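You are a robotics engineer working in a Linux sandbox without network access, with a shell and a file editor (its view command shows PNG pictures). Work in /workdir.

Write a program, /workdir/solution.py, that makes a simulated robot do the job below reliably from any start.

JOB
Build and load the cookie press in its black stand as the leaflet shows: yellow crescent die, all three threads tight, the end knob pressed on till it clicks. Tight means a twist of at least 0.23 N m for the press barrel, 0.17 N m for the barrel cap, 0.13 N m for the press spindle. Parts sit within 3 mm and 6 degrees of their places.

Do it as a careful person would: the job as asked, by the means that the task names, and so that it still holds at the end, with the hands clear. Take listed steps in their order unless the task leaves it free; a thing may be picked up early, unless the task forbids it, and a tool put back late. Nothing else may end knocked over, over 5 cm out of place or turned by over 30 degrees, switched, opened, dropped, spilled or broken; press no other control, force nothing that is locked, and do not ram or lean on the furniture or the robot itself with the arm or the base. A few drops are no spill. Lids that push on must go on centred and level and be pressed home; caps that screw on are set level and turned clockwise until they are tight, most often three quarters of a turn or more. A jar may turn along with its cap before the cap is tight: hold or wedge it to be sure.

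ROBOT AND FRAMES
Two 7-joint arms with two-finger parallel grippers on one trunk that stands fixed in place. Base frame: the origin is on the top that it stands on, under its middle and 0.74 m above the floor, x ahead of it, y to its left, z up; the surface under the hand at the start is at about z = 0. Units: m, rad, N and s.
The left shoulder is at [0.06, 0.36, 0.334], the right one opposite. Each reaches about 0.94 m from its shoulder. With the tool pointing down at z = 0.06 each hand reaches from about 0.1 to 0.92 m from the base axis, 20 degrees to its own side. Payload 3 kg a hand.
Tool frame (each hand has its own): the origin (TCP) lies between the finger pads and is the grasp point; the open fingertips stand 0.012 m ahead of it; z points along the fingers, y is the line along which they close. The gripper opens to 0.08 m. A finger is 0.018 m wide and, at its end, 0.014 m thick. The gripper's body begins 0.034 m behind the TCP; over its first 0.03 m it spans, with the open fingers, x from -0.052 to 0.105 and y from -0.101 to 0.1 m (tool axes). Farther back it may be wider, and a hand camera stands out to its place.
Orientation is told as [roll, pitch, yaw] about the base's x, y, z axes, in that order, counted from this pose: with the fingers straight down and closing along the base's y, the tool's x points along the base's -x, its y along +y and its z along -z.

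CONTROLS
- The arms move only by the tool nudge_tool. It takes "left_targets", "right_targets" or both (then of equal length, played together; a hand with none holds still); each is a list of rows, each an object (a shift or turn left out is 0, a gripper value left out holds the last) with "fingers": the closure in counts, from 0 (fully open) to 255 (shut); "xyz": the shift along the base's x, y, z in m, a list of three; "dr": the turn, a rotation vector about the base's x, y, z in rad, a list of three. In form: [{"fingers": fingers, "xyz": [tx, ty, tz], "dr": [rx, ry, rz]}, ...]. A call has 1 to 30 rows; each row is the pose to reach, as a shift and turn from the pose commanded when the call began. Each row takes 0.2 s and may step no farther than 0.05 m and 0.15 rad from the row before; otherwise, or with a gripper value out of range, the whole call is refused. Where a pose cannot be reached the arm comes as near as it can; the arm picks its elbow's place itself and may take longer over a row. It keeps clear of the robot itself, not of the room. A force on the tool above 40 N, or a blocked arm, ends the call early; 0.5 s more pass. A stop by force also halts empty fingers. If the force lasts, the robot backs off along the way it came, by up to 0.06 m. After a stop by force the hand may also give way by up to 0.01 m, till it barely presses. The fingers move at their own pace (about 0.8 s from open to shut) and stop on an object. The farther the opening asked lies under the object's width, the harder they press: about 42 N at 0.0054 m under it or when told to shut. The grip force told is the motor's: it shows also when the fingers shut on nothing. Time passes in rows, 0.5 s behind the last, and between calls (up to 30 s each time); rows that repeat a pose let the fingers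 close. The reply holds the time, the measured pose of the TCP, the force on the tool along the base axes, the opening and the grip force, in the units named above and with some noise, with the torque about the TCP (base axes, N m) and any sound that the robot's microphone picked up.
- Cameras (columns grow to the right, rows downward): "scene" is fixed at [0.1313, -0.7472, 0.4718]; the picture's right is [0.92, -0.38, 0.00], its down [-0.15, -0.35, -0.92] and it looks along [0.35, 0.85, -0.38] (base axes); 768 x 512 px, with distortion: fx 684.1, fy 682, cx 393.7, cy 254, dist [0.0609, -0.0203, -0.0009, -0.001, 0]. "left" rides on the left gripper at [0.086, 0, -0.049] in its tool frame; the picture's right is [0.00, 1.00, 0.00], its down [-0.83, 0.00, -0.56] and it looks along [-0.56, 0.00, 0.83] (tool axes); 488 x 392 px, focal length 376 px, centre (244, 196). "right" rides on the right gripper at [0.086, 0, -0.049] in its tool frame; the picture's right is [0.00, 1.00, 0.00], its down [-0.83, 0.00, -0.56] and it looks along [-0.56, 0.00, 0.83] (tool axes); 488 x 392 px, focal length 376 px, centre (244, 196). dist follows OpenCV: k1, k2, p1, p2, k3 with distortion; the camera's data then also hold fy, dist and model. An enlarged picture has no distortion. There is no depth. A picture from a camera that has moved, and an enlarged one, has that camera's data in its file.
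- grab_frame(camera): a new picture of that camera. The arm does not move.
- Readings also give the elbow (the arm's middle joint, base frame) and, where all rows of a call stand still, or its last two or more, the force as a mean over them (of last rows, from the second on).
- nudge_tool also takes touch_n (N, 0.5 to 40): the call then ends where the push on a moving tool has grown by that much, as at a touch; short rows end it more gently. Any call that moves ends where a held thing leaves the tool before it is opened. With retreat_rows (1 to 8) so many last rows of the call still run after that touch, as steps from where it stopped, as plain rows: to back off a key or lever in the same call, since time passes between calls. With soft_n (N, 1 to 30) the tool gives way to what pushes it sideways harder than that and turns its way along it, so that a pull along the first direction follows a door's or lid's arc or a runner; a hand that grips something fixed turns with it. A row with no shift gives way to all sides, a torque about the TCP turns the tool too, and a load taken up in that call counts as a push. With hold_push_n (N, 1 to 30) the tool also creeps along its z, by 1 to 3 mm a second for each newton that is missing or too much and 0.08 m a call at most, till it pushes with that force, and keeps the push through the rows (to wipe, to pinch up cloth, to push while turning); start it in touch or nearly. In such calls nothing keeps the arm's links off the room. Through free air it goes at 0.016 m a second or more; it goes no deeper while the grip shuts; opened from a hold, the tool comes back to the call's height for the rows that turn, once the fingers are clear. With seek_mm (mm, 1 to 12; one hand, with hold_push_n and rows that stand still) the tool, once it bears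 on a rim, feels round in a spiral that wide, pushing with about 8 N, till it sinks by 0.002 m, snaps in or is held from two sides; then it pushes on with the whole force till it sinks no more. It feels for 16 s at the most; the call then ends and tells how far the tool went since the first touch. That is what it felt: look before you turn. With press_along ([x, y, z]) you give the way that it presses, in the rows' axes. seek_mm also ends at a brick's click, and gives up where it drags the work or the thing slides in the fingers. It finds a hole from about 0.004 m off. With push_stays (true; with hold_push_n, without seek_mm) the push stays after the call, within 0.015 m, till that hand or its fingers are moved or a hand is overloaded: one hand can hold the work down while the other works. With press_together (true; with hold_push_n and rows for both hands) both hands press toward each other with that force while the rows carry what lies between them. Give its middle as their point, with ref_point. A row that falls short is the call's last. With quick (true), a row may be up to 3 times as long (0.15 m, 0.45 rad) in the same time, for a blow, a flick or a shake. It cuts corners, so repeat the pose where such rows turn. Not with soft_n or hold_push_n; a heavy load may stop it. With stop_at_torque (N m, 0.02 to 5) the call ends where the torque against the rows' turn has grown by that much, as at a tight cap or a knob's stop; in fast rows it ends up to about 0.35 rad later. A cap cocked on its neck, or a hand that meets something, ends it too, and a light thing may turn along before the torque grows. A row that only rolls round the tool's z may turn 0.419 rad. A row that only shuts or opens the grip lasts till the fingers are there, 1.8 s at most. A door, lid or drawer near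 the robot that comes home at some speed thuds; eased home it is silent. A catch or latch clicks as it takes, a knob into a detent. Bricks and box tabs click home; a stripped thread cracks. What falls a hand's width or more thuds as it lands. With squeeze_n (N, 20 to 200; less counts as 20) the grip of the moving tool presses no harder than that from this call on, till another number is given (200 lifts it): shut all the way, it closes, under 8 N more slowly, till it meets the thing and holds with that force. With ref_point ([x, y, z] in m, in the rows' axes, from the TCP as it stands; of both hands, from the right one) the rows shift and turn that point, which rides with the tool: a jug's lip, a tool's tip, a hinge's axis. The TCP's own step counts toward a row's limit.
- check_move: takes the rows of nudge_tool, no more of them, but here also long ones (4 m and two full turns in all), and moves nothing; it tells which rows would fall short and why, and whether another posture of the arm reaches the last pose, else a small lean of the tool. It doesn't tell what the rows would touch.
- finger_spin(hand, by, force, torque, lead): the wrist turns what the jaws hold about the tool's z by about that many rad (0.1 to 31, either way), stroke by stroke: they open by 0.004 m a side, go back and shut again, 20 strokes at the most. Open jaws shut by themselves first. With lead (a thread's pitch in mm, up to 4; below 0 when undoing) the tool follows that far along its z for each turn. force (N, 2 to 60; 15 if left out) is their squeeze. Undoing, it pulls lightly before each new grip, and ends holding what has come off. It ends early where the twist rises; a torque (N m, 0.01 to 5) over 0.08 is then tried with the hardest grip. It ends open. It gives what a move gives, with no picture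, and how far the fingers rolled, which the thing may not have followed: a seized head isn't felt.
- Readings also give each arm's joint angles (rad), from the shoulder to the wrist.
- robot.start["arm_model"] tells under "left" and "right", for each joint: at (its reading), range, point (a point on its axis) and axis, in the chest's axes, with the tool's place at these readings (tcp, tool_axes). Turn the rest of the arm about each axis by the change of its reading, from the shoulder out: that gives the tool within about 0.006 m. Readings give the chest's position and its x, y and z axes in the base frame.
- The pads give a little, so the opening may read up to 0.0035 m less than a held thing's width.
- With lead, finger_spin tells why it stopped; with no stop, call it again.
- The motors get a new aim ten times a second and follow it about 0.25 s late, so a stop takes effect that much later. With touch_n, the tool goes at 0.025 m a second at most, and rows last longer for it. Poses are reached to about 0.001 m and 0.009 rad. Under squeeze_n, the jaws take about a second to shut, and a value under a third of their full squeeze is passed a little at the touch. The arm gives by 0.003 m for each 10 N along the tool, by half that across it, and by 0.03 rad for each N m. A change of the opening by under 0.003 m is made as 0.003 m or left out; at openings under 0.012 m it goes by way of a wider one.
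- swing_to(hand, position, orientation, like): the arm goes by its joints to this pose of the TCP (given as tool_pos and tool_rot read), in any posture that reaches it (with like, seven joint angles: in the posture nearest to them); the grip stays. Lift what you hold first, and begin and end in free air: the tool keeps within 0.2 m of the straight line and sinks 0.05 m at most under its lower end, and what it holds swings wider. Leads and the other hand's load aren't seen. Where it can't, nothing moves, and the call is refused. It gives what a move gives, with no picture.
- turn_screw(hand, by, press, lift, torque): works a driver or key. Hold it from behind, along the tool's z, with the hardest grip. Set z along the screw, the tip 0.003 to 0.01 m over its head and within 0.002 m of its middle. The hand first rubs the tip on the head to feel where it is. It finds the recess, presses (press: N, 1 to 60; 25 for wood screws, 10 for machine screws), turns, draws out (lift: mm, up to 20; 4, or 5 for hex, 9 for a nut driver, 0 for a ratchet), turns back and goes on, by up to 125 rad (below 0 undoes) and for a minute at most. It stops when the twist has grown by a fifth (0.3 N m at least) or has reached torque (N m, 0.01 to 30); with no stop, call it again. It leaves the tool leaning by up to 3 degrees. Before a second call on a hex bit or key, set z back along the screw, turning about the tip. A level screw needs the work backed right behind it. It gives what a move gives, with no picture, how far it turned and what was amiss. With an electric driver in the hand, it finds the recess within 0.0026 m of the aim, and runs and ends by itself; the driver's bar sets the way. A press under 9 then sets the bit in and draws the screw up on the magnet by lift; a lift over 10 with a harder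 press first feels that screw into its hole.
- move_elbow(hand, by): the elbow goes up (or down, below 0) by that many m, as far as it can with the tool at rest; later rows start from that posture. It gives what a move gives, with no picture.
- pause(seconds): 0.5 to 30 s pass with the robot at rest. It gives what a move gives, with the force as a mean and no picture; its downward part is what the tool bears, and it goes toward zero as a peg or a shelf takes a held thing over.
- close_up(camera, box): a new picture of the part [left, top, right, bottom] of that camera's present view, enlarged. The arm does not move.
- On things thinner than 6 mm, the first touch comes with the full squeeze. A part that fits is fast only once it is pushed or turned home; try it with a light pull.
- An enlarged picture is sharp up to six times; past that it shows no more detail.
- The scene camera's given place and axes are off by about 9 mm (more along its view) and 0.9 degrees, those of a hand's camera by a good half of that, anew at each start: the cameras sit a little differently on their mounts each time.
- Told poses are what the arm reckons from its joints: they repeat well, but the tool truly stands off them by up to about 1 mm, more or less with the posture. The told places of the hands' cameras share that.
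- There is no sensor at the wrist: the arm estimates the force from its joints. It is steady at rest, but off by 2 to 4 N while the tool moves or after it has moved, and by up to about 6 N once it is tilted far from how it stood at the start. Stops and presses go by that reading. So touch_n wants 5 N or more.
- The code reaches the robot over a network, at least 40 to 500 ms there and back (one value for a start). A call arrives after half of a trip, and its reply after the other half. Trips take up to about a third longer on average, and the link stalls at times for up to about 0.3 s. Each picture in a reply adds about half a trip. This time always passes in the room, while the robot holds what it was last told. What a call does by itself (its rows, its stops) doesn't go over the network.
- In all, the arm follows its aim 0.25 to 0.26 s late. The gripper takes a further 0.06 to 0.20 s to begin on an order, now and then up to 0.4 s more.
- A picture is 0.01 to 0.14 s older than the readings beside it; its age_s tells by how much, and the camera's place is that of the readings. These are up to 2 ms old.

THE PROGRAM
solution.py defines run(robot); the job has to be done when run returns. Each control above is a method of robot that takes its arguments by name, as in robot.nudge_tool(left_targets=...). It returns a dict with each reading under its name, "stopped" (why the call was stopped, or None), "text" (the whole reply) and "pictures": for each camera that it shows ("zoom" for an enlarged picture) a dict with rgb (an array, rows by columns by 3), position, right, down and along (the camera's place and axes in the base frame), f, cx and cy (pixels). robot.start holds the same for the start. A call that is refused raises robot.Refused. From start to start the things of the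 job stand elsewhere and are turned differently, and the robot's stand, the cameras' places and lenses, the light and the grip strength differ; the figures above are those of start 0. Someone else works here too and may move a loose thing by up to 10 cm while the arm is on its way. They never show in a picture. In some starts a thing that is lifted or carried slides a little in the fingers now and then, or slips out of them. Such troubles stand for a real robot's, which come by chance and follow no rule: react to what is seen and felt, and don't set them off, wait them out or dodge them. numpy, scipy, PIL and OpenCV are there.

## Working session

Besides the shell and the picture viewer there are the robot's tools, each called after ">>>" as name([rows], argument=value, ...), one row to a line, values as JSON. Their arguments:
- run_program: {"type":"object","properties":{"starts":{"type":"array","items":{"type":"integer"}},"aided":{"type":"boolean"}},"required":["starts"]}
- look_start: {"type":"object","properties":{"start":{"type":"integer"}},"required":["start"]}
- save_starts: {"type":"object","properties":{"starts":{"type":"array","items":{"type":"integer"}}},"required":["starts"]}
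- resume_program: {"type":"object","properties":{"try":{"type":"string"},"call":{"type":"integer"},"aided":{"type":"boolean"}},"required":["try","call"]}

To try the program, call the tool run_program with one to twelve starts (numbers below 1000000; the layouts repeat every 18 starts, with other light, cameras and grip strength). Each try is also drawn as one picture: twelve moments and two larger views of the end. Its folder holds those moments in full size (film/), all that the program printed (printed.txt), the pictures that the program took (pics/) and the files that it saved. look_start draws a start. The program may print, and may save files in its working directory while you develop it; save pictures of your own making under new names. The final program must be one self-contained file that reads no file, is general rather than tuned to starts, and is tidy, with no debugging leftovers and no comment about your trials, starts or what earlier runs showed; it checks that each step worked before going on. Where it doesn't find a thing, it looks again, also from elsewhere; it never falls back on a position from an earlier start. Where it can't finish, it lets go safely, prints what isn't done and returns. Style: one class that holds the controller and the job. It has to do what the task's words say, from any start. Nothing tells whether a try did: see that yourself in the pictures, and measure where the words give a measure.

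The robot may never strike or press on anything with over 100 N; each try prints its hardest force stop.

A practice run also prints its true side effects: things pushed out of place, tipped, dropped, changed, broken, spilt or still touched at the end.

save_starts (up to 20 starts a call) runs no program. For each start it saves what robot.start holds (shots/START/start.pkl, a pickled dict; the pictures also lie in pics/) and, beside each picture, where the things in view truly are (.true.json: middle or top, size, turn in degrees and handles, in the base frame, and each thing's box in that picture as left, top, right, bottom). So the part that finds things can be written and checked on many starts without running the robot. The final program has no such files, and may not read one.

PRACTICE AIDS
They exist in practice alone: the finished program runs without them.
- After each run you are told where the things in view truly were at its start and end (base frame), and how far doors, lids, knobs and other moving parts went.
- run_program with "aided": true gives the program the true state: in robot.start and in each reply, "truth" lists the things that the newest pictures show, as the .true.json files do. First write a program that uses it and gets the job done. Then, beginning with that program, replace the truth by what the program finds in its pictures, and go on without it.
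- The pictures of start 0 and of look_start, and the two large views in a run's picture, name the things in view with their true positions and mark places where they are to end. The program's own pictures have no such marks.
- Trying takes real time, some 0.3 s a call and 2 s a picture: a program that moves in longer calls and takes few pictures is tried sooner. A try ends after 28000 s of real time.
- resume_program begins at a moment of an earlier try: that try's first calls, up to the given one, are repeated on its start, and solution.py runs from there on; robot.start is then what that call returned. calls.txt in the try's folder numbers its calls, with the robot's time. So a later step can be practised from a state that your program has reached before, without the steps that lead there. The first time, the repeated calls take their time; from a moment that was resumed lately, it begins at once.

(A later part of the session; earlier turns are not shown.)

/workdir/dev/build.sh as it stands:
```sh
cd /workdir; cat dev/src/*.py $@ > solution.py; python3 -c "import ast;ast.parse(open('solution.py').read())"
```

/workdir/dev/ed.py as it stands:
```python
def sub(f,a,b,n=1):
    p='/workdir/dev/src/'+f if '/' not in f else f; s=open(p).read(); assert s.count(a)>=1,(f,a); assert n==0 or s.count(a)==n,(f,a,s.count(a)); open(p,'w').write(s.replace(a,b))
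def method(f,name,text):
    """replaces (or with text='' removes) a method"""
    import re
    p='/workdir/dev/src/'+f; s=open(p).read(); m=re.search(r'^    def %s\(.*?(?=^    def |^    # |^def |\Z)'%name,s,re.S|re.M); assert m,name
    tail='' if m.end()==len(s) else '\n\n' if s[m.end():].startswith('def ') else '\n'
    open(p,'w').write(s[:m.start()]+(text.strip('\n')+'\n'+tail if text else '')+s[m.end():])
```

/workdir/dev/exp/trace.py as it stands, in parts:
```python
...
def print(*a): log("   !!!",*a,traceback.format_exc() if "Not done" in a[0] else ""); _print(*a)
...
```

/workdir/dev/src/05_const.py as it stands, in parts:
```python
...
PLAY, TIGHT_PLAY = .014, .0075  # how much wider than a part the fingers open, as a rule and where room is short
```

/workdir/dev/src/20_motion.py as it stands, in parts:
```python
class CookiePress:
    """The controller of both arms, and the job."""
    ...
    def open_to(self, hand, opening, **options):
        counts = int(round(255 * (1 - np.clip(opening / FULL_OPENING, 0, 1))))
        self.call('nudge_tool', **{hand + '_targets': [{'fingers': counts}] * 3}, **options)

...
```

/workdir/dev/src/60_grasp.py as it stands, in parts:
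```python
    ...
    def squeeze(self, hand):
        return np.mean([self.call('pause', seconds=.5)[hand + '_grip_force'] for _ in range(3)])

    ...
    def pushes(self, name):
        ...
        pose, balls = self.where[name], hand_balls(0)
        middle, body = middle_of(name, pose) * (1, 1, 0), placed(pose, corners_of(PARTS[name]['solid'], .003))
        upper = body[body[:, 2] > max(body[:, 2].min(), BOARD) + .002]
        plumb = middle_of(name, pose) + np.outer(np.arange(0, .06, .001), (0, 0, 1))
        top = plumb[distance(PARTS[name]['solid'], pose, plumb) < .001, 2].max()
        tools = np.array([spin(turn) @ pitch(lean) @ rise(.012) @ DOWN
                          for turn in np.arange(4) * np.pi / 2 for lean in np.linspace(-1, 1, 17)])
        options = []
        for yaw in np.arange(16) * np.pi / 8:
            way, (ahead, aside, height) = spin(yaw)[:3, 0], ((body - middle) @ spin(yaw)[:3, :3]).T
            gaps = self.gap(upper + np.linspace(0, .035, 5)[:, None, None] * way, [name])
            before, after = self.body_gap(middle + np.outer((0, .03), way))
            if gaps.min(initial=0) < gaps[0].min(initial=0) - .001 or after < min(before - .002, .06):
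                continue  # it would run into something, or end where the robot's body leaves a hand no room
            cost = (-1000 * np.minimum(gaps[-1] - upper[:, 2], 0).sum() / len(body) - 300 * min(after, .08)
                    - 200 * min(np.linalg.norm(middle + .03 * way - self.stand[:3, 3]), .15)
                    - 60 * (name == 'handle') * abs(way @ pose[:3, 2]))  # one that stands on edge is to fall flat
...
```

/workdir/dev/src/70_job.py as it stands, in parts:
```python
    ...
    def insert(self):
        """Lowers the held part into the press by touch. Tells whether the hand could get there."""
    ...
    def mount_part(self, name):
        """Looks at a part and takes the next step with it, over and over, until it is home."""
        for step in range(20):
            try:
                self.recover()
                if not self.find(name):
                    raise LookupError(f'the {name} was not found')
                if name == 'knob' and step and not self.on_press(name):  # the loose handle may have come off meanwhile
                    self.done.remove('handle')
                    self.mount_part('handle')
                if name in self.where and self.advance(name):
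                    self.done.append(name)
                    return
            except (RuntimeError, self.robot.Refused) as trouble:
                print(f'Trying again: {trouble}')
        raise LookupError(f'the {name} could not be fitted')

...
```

```bash
cd /workdir && cat > /tmp/e.py <<'E'
import sys; sys.path.insert(0,'/workdir/dev')
from ed import *
method('60_grasp.py','pinch','''
    def pinch(self, hand, width):
        """Takes soft dough lightly.

        Jaws that meet a thing well short of the opening asked squeeze it hard. So they first stop
        just clear of the dough, and are then asked for less than their smallest step of 3 mm.
        """
        for _ in range(6):
            self.open_to(hand, width)
            opening = self.now[hand + '_opening']
            if abs(opening - width) < .0006:
                self.open_to(hand, max(opening, width) - .002)
                if .7 < self.squeeze(hand) < 3.5:
                    return
                width -= .0003  # it may have kept a dent
            self.open_to(hand, width + PLAY)
''')
E
python /tmp/e.py; cat > dev/exp/pinch_test.py <<'E'

def run(robot):
    s=CookiePress.__new__(CookiePress); s.robot=robot; s.now=robot.start; out=[]
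    def call(control,**k):
        s.now=getattr(robot,control)(**k); f=k.get('right_targets',[{}])[0].get('fingers')
        if f is None and k['seconds']<1: out.append('%.1f'%s.now['right_grip_force'])
        elif f and f>130: out.append('[%d]%.1f/%.1f'%(f,s.now['right_opening']*1e3,s.now['right_grip_force']))
        return s.now
    s.call=call
    for i in range(24):
        s.pinch('right',.0343); print(*out); out.clear(); s.open_to('right',.0483); call('pause',seconds=6)
    raise SystemExit('probe only')
E
bash dev/build.sh dev/exp/pinch_test.py
```

```text
(no output)
```

>>> resume_program(try="044_start187", call=190)

```text
start 187: the program crashed; ended at 1204 s after 451 calls; force stops 0; side effects: none; picture: runs/049_start187/film.png
truly, at the start (base frame, m): nose ring middle [0.373, 0.123, 0.018], turned -27.0 degrees; crescent die middle [0.268, 0.217, 0.018], turned -98.0 degrees; dough log middle [0.443, 0.201, 0.017], turned 82.0 degrees; press piston middle [0.303, -0.085, 0.024], turned 95.0 degrees; cross handle middle [0.244, -0.268, 0.015], turned 64.0 degrees; press barrel middle [0.365, 0.289, 0.056], turned -98.0 degrees; barrel cap middle [0.401, -0.15, 0.023], turned 58.0 degrees; press spindle middle [0.36, -0.31, 0.063], turned -90.0 degrees; end knob middle [0.219, -0.167, 0.009], turned -179.0 degrees; cookie press leaflet middle [0.598, 0.065, 0.133], turned -84.0 degrees; spindle board middle [0.32, -0.225, 0.019], turned -90.0 degrees
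truly, at the end (base frame, m): nose ring middle [0.33, -0.02, 0.016], turned 30.0 degrees; crescent die middle [0.331, -0.02, 0.011], turned -84.0 degrees; dough log middle [0.443, 0.201, 0.017], turned 83.0 degrees; press piston middle [0.303, -0.085, 0.024], turned 95.0 degrees; cross handle middle [0.244, -0.268, 0.015], turned 64.0 degrees; press barrel middle [0.33, -0.02, 0.06], turned -87.0 degrees; barrel cap middle [0.401, -0.15, 0.023], turned 58.0 degrees; press spindle middle [0.36, -0.31, 0.063], turned -90.0 degrees; end knob middle [0.219, -0.167, 0.009], turned -179.0 degrees; die board middle [0.313, 0.211, 0.008], turned -98.0 degrees; thumb nut middle [0.46, 0.37, 0.008], turned -90.0 degrees; star die middle [0.281, 0.301, 0.018], turned -98.0 degrees; flower die middle [0.256, 0.133, 0.018], turned -98.0 degrees; upper bearing block middle [0.393, 0.405, 0.019], turned -90.0 degrees; cookie press leaflet middle [0.598, 0.065, 0.133], turned -84.0 degrees; plain roller middle [0.356, 0.929, 0.036], turned -90.0 degrees
/0.1 [153]33.9/0.1 0.0 0.1 0.1 [149]33.9/0.1 [153]33.9/0.1 0.1 0.0 0.0 [149]33.9/0.0 [149]33.9/0.5
[146]33.9/0.0 [152]33.9/0.0 0.1 0.0 0.1 [147]33.9/0.0 [153]31.4/1.4 0.6 1.1 1.2
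[146]34.6/0.0 [151]34.6/0.1 0.0 0.1 0.0 [147]34.6/0.1 [147]34.6/0.1 [147]34.6/0.2 [147]34.6/0.0 [147]34.6/0.0
[146]34.6/0.1 [151]34.6/0.1 0.1 0.1 0.0 [147]34.6/0.0 [147]34.6/0.1 [147]34.6/0.0 [147]34.6/0.1 [147]34.6/0.0
[146]34.6/0.1 [151]34.6/0.1 0.1 0.0 0.1 [147]34.6/0.1 [147]34.6/0.1 [147]34.6/0.2 [147]34.6/0.0 [147]34.6/0.0
[146]34.6/0.1 [151]34.6/0.0 0.1 0.1 0.2 [147]34.6/0.0 [147]34.6/0.0 [147]34.6/0.1 [147]34.6/0.1 [147]34.6/0.0
[146]34.6/0.1 [151]34.6/0.2 0.1 0.1 0.1 [147]34.6/0.0 [147]34.6/0.0 [147]34.6/0.1 [147]34.6/0.1 [147]34.6/0.1
[146]34.6/0.0 [151]34.6/0.1 0.0 0.1 0.0 [147]34.6/0.1 [147]34.6/0.1 [147]34.6/0.0 [147]34.6/0.1 [147]34.6/0.1
[146]34.6/0.1 [151]34.6/0.0 0.1 0.0 0.1 [147]34.6/0.1 [147]34.6/0.2 [147]34.6/0.0 [147]34.6/0.1 [147]34.6/0.0
[146]34.6/0.1 [151]34.6/0.0 0.0 0.0 0.1 [147]34.6/0.1 [147]34.6/0.0 [147]34.6/0.0 [147]34.6/0.0 [147]34.6/0.1
[146]34.6/0.1 [151]34.6/0.0 0.2 0.0 0.1 [147]34.6/0.1 [147]34.6/0.1 [147]34.6/0.0 [147]34.6/0.0 [147]34.6/0.1
[146]34.6/0.0 [151]34.6/0.0 0.1 0.1 0.1 [147]34.6/0.0 [147]34.6/0.0 [147]34.6/0.1 [147]34.6/0.0 [147]34.6/0.1
[146]34.6/0.0 [151]34.6/0.1 0.0 0.1 0.1 [147]34.6/0.1 [147]34.6/0.0 [147]34.6/0.0 [147]34.6/0.0 [147]34.6/0.1
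[146]34.6/0.0 [151]34.6/0.1 0.1 0.0 0.1 [147]34.6/0.1 [147]34.6/0.2 [147]34.6/0.1 [147]34.6/0.0 [147]34.6/0.0
[146]34.6/0.0 [151]34.6/0.0 0.0 0.0 0.1 [147]34.6/0.1 [147]34.6/0.0 [147]34.6/0.0 [147]34.6/0.1 [147]34.6/0.0
[146]34.6/0.0 [151]34.6/0.0 0.0 0.1 0.0 [147]34.6/0.0 [147]34.6/0.1 [147]34.6/0.0 [147]34.6/0.1 [147]34.6/0.1
[146]34.6/0.1 [151]34.6/0.1 0.1 0.0 0.0 [147]34.6/0.0 [147]34.6/0.0 [147]34.6/0.0 [147]34.6/0.1 [147]34.6/0.1
[146]34.6/0.0 [151]34.6/0.1 0.1 0.0 0.1 [147]34.6/0.1 [147]34.6/0.0 [147]34.6/0.0 [147]34.6/0.0 [147]34.6/0.1
[146]34.6/0.0 [151]34.6/0.0 0.0 0.1 0.1 [147]34.6/0.1 [147]34.6/0.0 [147]34.6/0.0 [147]34.6/0.0 [147]34.6/0.1
[146]34.6/0.1 [151]34.6/0.0 0.1 0.0 0.0 [147]34.6/0.0 [147]34.6/0.0 [147]34.6/0.0 [147]34.6/0.1 [147]34.6/0.1
[146]34.6/0.1 [151]34.6/0.0 0.0 0.0 0.0 [147]34.6/0.2 [147]34.6/0.0 [147]34.6/0.0 [147]34.6/0.1 [147]34.6/0.1
[146]34.6/0.0 [151]34.6/0.3 0.1 0.1 0.0 [147]34.6/0.1 [147]34.6/0.1 [147]34.6/0.1 [147]34.6/0.1 [147]34.6/0.1
[146]34.6/0.1 [151]34.6/0.0 0.0 0.0 0.0 [147]34.6/0.0 [147]34.6/0.1 [147]34.6/0.1 [147]34.6/0.2 [147]34.6/0.1
probe only
```

```bash
cd /workdir && cp dev/old/solution_044.py solution.py
```

```text
(no output)
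```

```bash
cd /workdir && head -3 runs/049_start187/printed.txt; echo; cat runs/022_start3/printed.txt | cut -c1-420 | head -12; echo; sed -n 4,8p runs/021_start3/printed.txt | cut -c1-500; tail -12 runs/021_start3/solution.py | cut -c1-200
```

```text
[146]33.9/0.4 [152]27.5/11.7 0.8 0.0 0.1 [147]33.9/0.0 [153]33.9/0.0 0.0 0.0 0.0 [148]33.9/0.0 [153]33.9/0.1 0.1 0.1 0.0 [149]33.9/0.1 [153]33.9/0.1 0.0 0.0 0.1 [149]33.9/0.0 [149]33.9/0.1
[146]33.9/0.1 [152]33.9/0.0 0.0 0.0 0.0 [147]33.9/0.0 [153]33.9/0.0 0.1 0.1 0.0 [148]33.9/0.1 [153]33.9/0.1 0.0 0.1 0.1 [149]33.9/0.1 [153]33.9/0.1 0.1 0.0 0.0 [149]33.9/0.0 [149]33.9/0.5
[146]33.9/0.0 [152]33.9/0.0 0.1 0.0 0.1 [147]33.9/0.0 [153]31.4/1.4 0.6 1.1 1.2

34.3>31.6/1.5S 33.9>31.2/2.0S 34.7>32.0/1.3 33.9>31.6/1.5S 33.9>31.2/2.2S 34.3>31.6/1.9 33.9>31.6/1.5S 34.3>32.0/1.5S 33.9>31.6/2.0S 34.3>32.0/1.5S 33.9>31.6/1.5S 34.3>32.0/1.7S 33.9>31.6/1.8S 34.3>32.0/1.1S
33.9>31.6/2.2 34.3>32.0/1.4S 34.3>31.6/1.9 33.9>31.2/1.9S 34.3>31.6/1.6 33.9>31.2/1.6S 34.7>32.0/1.8 34.3>31.6/1.3 34.7>32.0/0.7 33.9>31.6/2.1S 34.7>32.0/1.1 33.9>31.6/1.7 34.3>32.0/1.6S 33.9>31.6/2.4S
34.3>32.0/0.9 33.9>33.9/0.0 33.9>33.9/0.1 33.9>31.2/1.7 34.7>32.0/1.7 33.9>31.6/1.6S 34.7>32.0/1.0 33.9>31.6/1.8 34.3>32.0/1.6 34.3>31.6/1.8 34.7>32.0/0.4 33.9>31.6/2.0S 34.3>32.0/1.1 33.9>33.9/0.1
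33.9>31.6/1.7S 34.3>32.0/1.8 34.3>31.6/1.8 34.7>32.0/1.4 33.9>31.6/1.8 34.3>32.0/1.3 33.9>31.6/1.6S 34.7>32.4/1.3 34.3>31.6/1.8 34.7>32.0/1.5 33.9>31.6/1.6S 34.7>32.0/1.7 33.9>31.6/1.7S 34.3>32.0/1.5

0.0308 30.4/0.5 30.8/0.8 30.8/0.8 28.9/2.4(29.6 4.0) 29.3/2.2 29.3/2.3 29.3/2.2(30.0 4.8) 29.3/1.7(29.6 3.4) 29.3/2.0(29.6 4.0) 29.3/2.0(30.0 4.5) 29.3/1.7 29.3/2.2(29.6 3.9) 29.3/2.0(29.6 3.3) 30.8/0.7 29.3/2.0 29.3/2.2 29.3/1.5 28.9/2.1(29.3 3.5) 29.3/2.6(29.6 4.2) 29.3/1.9(29.6 4.0) 29.3/2.3(29.6 3.2) 30.8/0.7 29.3/2.2(29.6 3.9) 29.3/1.9(29.6 3.3)
def run(robot):
    def to(o,n=1):
        c=int(round(255*(1-o/.08)))
        r=robot.nudge_tool(right_targets=[{'fingers':c}]*n)
        return r
    for o in (.0326,.032,.0314,.0308):
        out=[]
        for i in range(24):
            t=to(.042)['clock']; r=to(o); q=robot.pause(seconds=.5)
            out.append('%.1f/%.1f%s%s'%(q['right_opening']*1e3,q['right_grip_force'],'S' if r['stopped'] else '','(%.1f %.1f)'%(r['right_opening']*1e3,r['right_grip_force']) if abs(r['right_opening']-
        print(o,' '.join(out))
    to(.05)
```

```bash
cd /workdir && cat > /tmp/e.py <<'E'
import sys; sys.path.insert(0,'/workdir/dev')
from ed import *
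method('60_grasp.py','pinch','''
    def pinch(self, hand, width):
        """Takes soft dough lightly.

        Jaws that come to rest on a thing short of the opening asked squeeze it hard. So they first stop
        just clear of the dough, and are then asked for less than their smallest step of 3 mm.
        """
        for _ in range(8):
            self.open_to(hand, width + .0003)
            opening = self.now[hand + '_opening']
            if -.00025 < opening - width < .00065:
                self.open_to(hand, opening - .0023)
                if .7 < self.squeeze(hand) < 3.5:
                    return
            self.open_to(hand, width + TIGHT_PLAY)
''')
sub('/workdir/dev/exp/pinch_test.py',"out.append('%.1f'%s.now['right_grip_force'])","out.append('%.1f'%s.now['right_grip_force']+'!'*(s.now['right_opening']<.0305))")
sub('/workdir/dev/exp/pinch_test.py',"range(24)","range(16)")
E
python /tmp/e.py; bash dev/build.sh dev/exp/pinch_test.py
```

```text
(no output)
```

>>> resume_program(try="044_start187", call=190)

```text
start 187: the program crashed; ended at 847 s after 206 calls; force stops 0; side effects: none; picture: runs/050_start187/film.png
truly, at the start (base frame, m): nose ring middle [0.373, 0.123, 0.018], turned -27.0 degrees; crescent die middle [0.268, 0.217, 0.018], turned -98.0 degrees; dough log middle [0.443, 0.201, 0.017], turned 82.0 degrees; press piston middle [0.303, -0.085, 0.024], turned 95.0 degrees; cross handle middle [0.244, -0.268, 0.015], turned 64.0 degrees; press barrel middle [0.365, 0.289, 0.056], turned -98.0 degrees; barrel cap middle [0.401, -0.15, 0.023], turned 58.0 degrees; press spindle middle [0.36, -0.31, 0.063], turned -90.0 degrees; end knob middle [0.219, -0.167, 0.009], turned -179.0 degrees; cookie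 press leaflet middle [0.598, 0.065, 0.133], turned -84.0 degrees; spindle board middle [0.32, -0.225, 0.019], turned -90.0 degrees
truly, at the end (base frame, m): nose ring middle [0.33, -0.02, 0.016], turned 30.0 degrees; crescent die middle [0.331, -0.02, 0.011], turned -84.0 degrees; dough log middle [0.444, 0.201, 0.017], turned 83.0 degrees; press piston middle [0.303, -0.085, 0.024], turned 95.0 degrees; cross handle middle [0.244, -0.268, 0.015], turned 64.0 degrees; press barrel middle [0.33, -0.02, 0.06], turned -87.0 degrees; barrel cap middle [0.401, -0.15, 0.023], turned 58.0 degrees; press spindle middle [0.36, -0.31, 0.063], turned -90.0 degrees; end knob middle [0.219, -0.167, 0.009], turned -179.0 degrees; die board middle [0.313, 0.211, 0.008], turned -98.0 degrees; thumb nut middle [0.46, 0.37, 0.008], turned -90.0 degrees; star die middle [0.281, 0.301, 0.018], turned -98.0 degrees; flower die middle [0.256, 0.133, 0.018], turned -98.0 degrees; upper bearing block middle [0.393, 0.405, 0.019], turned -90.0 degrees; cookie press leaflet middle [0.598, 0.065, 0.133], turned -84.0 degrees; plain roller middle [0.356, 0.929, 0.036], turned -90.0 degrees
[145]34.6/0.0 [152]32.3/1.0 1.7 1.4 1.1
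[145]34.2/0.0 [153]32.0/1.4 2.3 1.8 1.9
[145]34.9/0.1 [151]32.3/1.2 1.1 1.0 1.2
[145]34.6/0.1 [152]32.0/1.3 1.4 1.6 1.4
[145]34.9/0.0 [151]32.6/1.1 1.6 1.0 1.3
[145]34.6/0.1 [152]32.0/1.6 1.6 1.8 1.1
[145]34.2/0.1 [153]27.2/12.2 0.1 0.3 0.5 [145]34.6/0.2 [152]31.7/1.1 0.9 1.5 1.2
[145]34.6/0.0 [152]32.0/1.2 1.0 0.6 0.8
[145]33.9/0.1 [145]33.9/0.0 [145]33.9/0.1 [145]33.9/0.1 [145]33.9/0.1 [145]33.9/0.1 [145]33.9/0.1 [145]33.9/0.1
[145]33.9/0.0 [145]33.9/0.0 [145]33.9/0.0 [145]33.9/0.1 [145]33.9/0.0 [145]33.9/0.0 [145]33.9/0.0 [145]33.9/0.2
[145]33.9/0.1 [145]33.9/0.0 [145]33.9/0.1 [145]33.9/0.1 [145]33.9/0.0 [145]33.9/0.0 [145]33.9/0.0 [145]33.9/0.0
[145]33.9/0.0 [145]33.9/0.0 [145]33.9/0.0 [145]33.9/0.0 [145]33.9/0.1 [145]33.9/0.0 [145]33.9/0.0 [145]33.9/0.1
[145]33.9/0.1 [145]33.9/0.0 [145]33.9/0.1 [145]33.9/0.1 [145]33.9/0.0 [145]33.9/0.0 [145]33.9/0.0 [145]33.9/0.1
[145]33.9/0.0 [145]33.9/0.1 [145]33.9/0.2 [145]33.9/0.1 [145]33.9/0.1 [145]33.9/0.0 [145]33.9/0.0 [145]33.9/0.0
[145]33.9/0.0 [145]33.9/0.1 [145]33.9/0.1 [145]33.9/0.1 [145]33.9/0.1 [145]33.9/0.0 [145]33.9/0.0 [145]33.9/0.0
[145]33.9/0.1 [145]33.9/0.0 [145]33.9/0.1 [145]33.9/0.1 [145]33.9/0.0 [145]33.9/0.0 [145]33.9/0.1 [145]33.9/0.0
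probe only
```

```bash
cd /workdir && cp dev/old/solution_044.py solution.py
```

```text
(no output)
```

```bash
cd /workdir && cat > /tmp/e.py <<'E'
import sys; sys.path.insert(0,'/workdir/dev')
from ed import *
method('60_grasp.py','pinch','''
    def pinch(self, hand, width):
        """Takes soft dough lightly, and starts over if the grip comes out too weak or too hard.

        Jaws that come to rest on a thing short of the opening asked squeeze it hard. So they first stop
        just clear of the dough, and are then asked for less than their smallest step of 3 mm.
        """
        asked = width + .0003
        for _ in range(8):
            self.open_to(hand, asked)
            opening = self.now[hand + '_opening']
            if -.0006 < opening - width < .0008:
                self.open_to(hand, opening - .0023)
                if self.now[hand + '_opening'] > width - .0045 and .7 < self.squeeze(hand) < 3.5:
                    return
            asked += width - opening
            self.open_to(hand, width + TIGHT_PLAY)
''')
sub('/workdir/dev/exp/pinch_test.py',"range(16)","range(20)")
sub('/workdir/dev/exp/pinch_test.py',"seconds=6","seconds=2")
E
python /tmp/e.py; bash dev/build.sh dev/exp/pinch_test.py
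```

```text
(no output)
```

>>> resume_program(try="044_start187", call=190)

```text
start 187: the program crashed; ended at 698 s after 152 calls; force stops 0; side effects: none; picture: runs/051_start187/film.png
truly, at the start (base frame, m): nose ring middle [0.373, 0.123, 0.018], turned -27.0 degrees; crescent die middle [0.268, 0.217, 0.018], turned -98.0 degrees; dough log middle [0.443, 0.201, 0.017], turned 82.0 degrees; press piston middle [0.303, -0.085, 0.024], turned 95.0 degrees; cross handle middle [0.244, -0.268, 0.015], turned 64.0 degrees; press barrel middle [0.365, 0.289, 0.056], turned -98.0 degrees; barrel cap middle [0.401, -0.15, 0.023], turned 58.0 degrees; press spindle middle [0.36, -0.31, 0.063], turned -90.0 degrees; end knob middle [0.219, -0.167, 0.009], turned -179.0 degrees; cookie press leaflet middle [0.598, 0.065, 0.133], turned -84.0 degrees; spindle board middle [0.32, -0.225, 0.019], turned -90.0 degrees
truly, at the end (base frame, m): nose ring middle [0.33, -0.02, 0.016], turned 30.0 degrees; crescent die middle [0.331, -0.02, 0.011], turned -84.0 degrees; dough log middle [0.444, 0.2, 0.017], turned 83.0 degrees; press piston middle [0.303, -0.085, 0.024], turned 95.0 degrees; cross handle middle [0.244, -0.268, 0.015], turned 64.0 degrees; press barrel middle [0.33, -0.02, 0.06], turned -87.0 degrees; barrel cap middle [0.401, -0.15, 0.023], turned 58.0 degrees; press spindle middle [0.36, -0.31, 0.063], turned -90.0 degrees; end knob middle [0.219, -0.167, 0.009], turned -179.0 degrees; die board middle [0.313, 0.211, 0.008], turned -98.0 degrees; thumb nut middle [0.46, 0.37, 0.008], turned -90.0 degrees; star die middle [0.281, 0.301, 0.018], turned -98.0 degrees; flower die middle [0.256, 0.133, 0.018], turned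 -98.0 degrees; upper bearing block middle [0.393, 0.405, 0.019], turned -90.0 degrees; cookie press leaflet middle [0.598, 0.065, 0.133], turned -84.0 degrees; plain roller middle [0.356, 0.929, 0.036], turned -90.0 degrees
[145]34.6/0.0 [152]32.3/1.0 1.7 1.4 1.1
[145]34.2/0.0 [153]32.0/1.4 2.3 1.8 1.9
[145]34.9/0.1 [151]32.3/1.5 1.3 1.2 1.7
[145]34.6/0.0 [152]32.0/1.4 2.1 1.6 1.3
[145]34.2/0.2 [153]30.4/4.2 7.1 5.5 0.2 [144]34.6/0.0 [152]32.0/1.2 0.8 1.0 1.2
[145]34.9/0.1 [151]32.3/1.2 0.7 1.2 1.2
[145]34.2/0.0 [153]31.7/1.1 0.8 1.0 1.1
[145]34.6/0.1 [152]32.0/0.9 1.1 0.6 1.5
[145]33.9/0.1 [154]31.7/1.5 1.2 1.2 1.2
[145]34.6/0.1 [152]32.0/1.7 0.8 0.4 1.2
[145]34.9/0.0 [151]32.3/1.0 0.6 0.6 0.7 [147]34.2/0.1 [153]31.7/1.5 1.3 1.3 0.8
[145]34.6/0.0 [152]32.0/1.1 0.6 0.8 1.4
[145]34.2/0.1 [153]31.7/0.9 1.7 0.8 1.5
[145]34.6/0.1 [152]32.0/1.2 1.2 0.9 0.4
[145]34.9/0.0 [151]32.3/1.2 1.0 0.6 0.8
[145]34.2/0.0 [153]31.7/1.3 0.8 1.3 1.2
[145]34.6/0.1 [152]32.0/1.1 1.1 1.2 0.6
[145]34.2/0.0 [153]31.7/1.5 1.5 1.4 1.9
[145]34.6/0.1 [152]32.0/0.7 1.0 1.2 1.0
[145]34.9/0.0 [151]32.3/1.3 0.5 1.0 0.8
probe only
```

```bash
cd /workdir && cp dev/old/solution_044.py solution.py
```

```text
(no output)
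```

```bash
cd /workdir && bash dev/build.sh && cp solution.py dev/old/solution_052.py && wc solution.py && awk 'length>120' solution.py | wc -l && python -m pyflakes solution.py; diff dev/old/solution_044.py solution.py
```

```text
 1624 11532 93424 solution.py
0
1263c1263
<         """Takes soft dough lightly.
---
>         """Takes soft dough lightly, and starts over if the grip comes out too weak or too hard.
1268,1269c1268,1270
<         for _ in range(6):
<             self.open_to(hand, width)
---
>         asked = width + .0003
>         for _ in range(8):
>             self.open_to(hand, asked)
1271,1273c1272,1274
<             if abs(opening - width) < .0008:
<                 self.open_to(hand, opening - .0022)
<                 if self.squeeze(hand) > .9:
---
>             if -.0006 < opening - width < .0008:
>                 self.open_to(hand, opening - .0023)
>                 if self.now[hand + '_opening'] > width - .0045 and .7 < self.squeeze(hand) < 3.5:
1275,1277c1276,1277
<                 if self.now[hand + '_opening'] < width - .0015:
<                     width -= .001
<             self.open_to(hand, width + PLAY)
---
>             asked += width - opening
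>             self.open_to(hand, width + TIGHT_PLAY)
python3.13: No module named pyflakes
```

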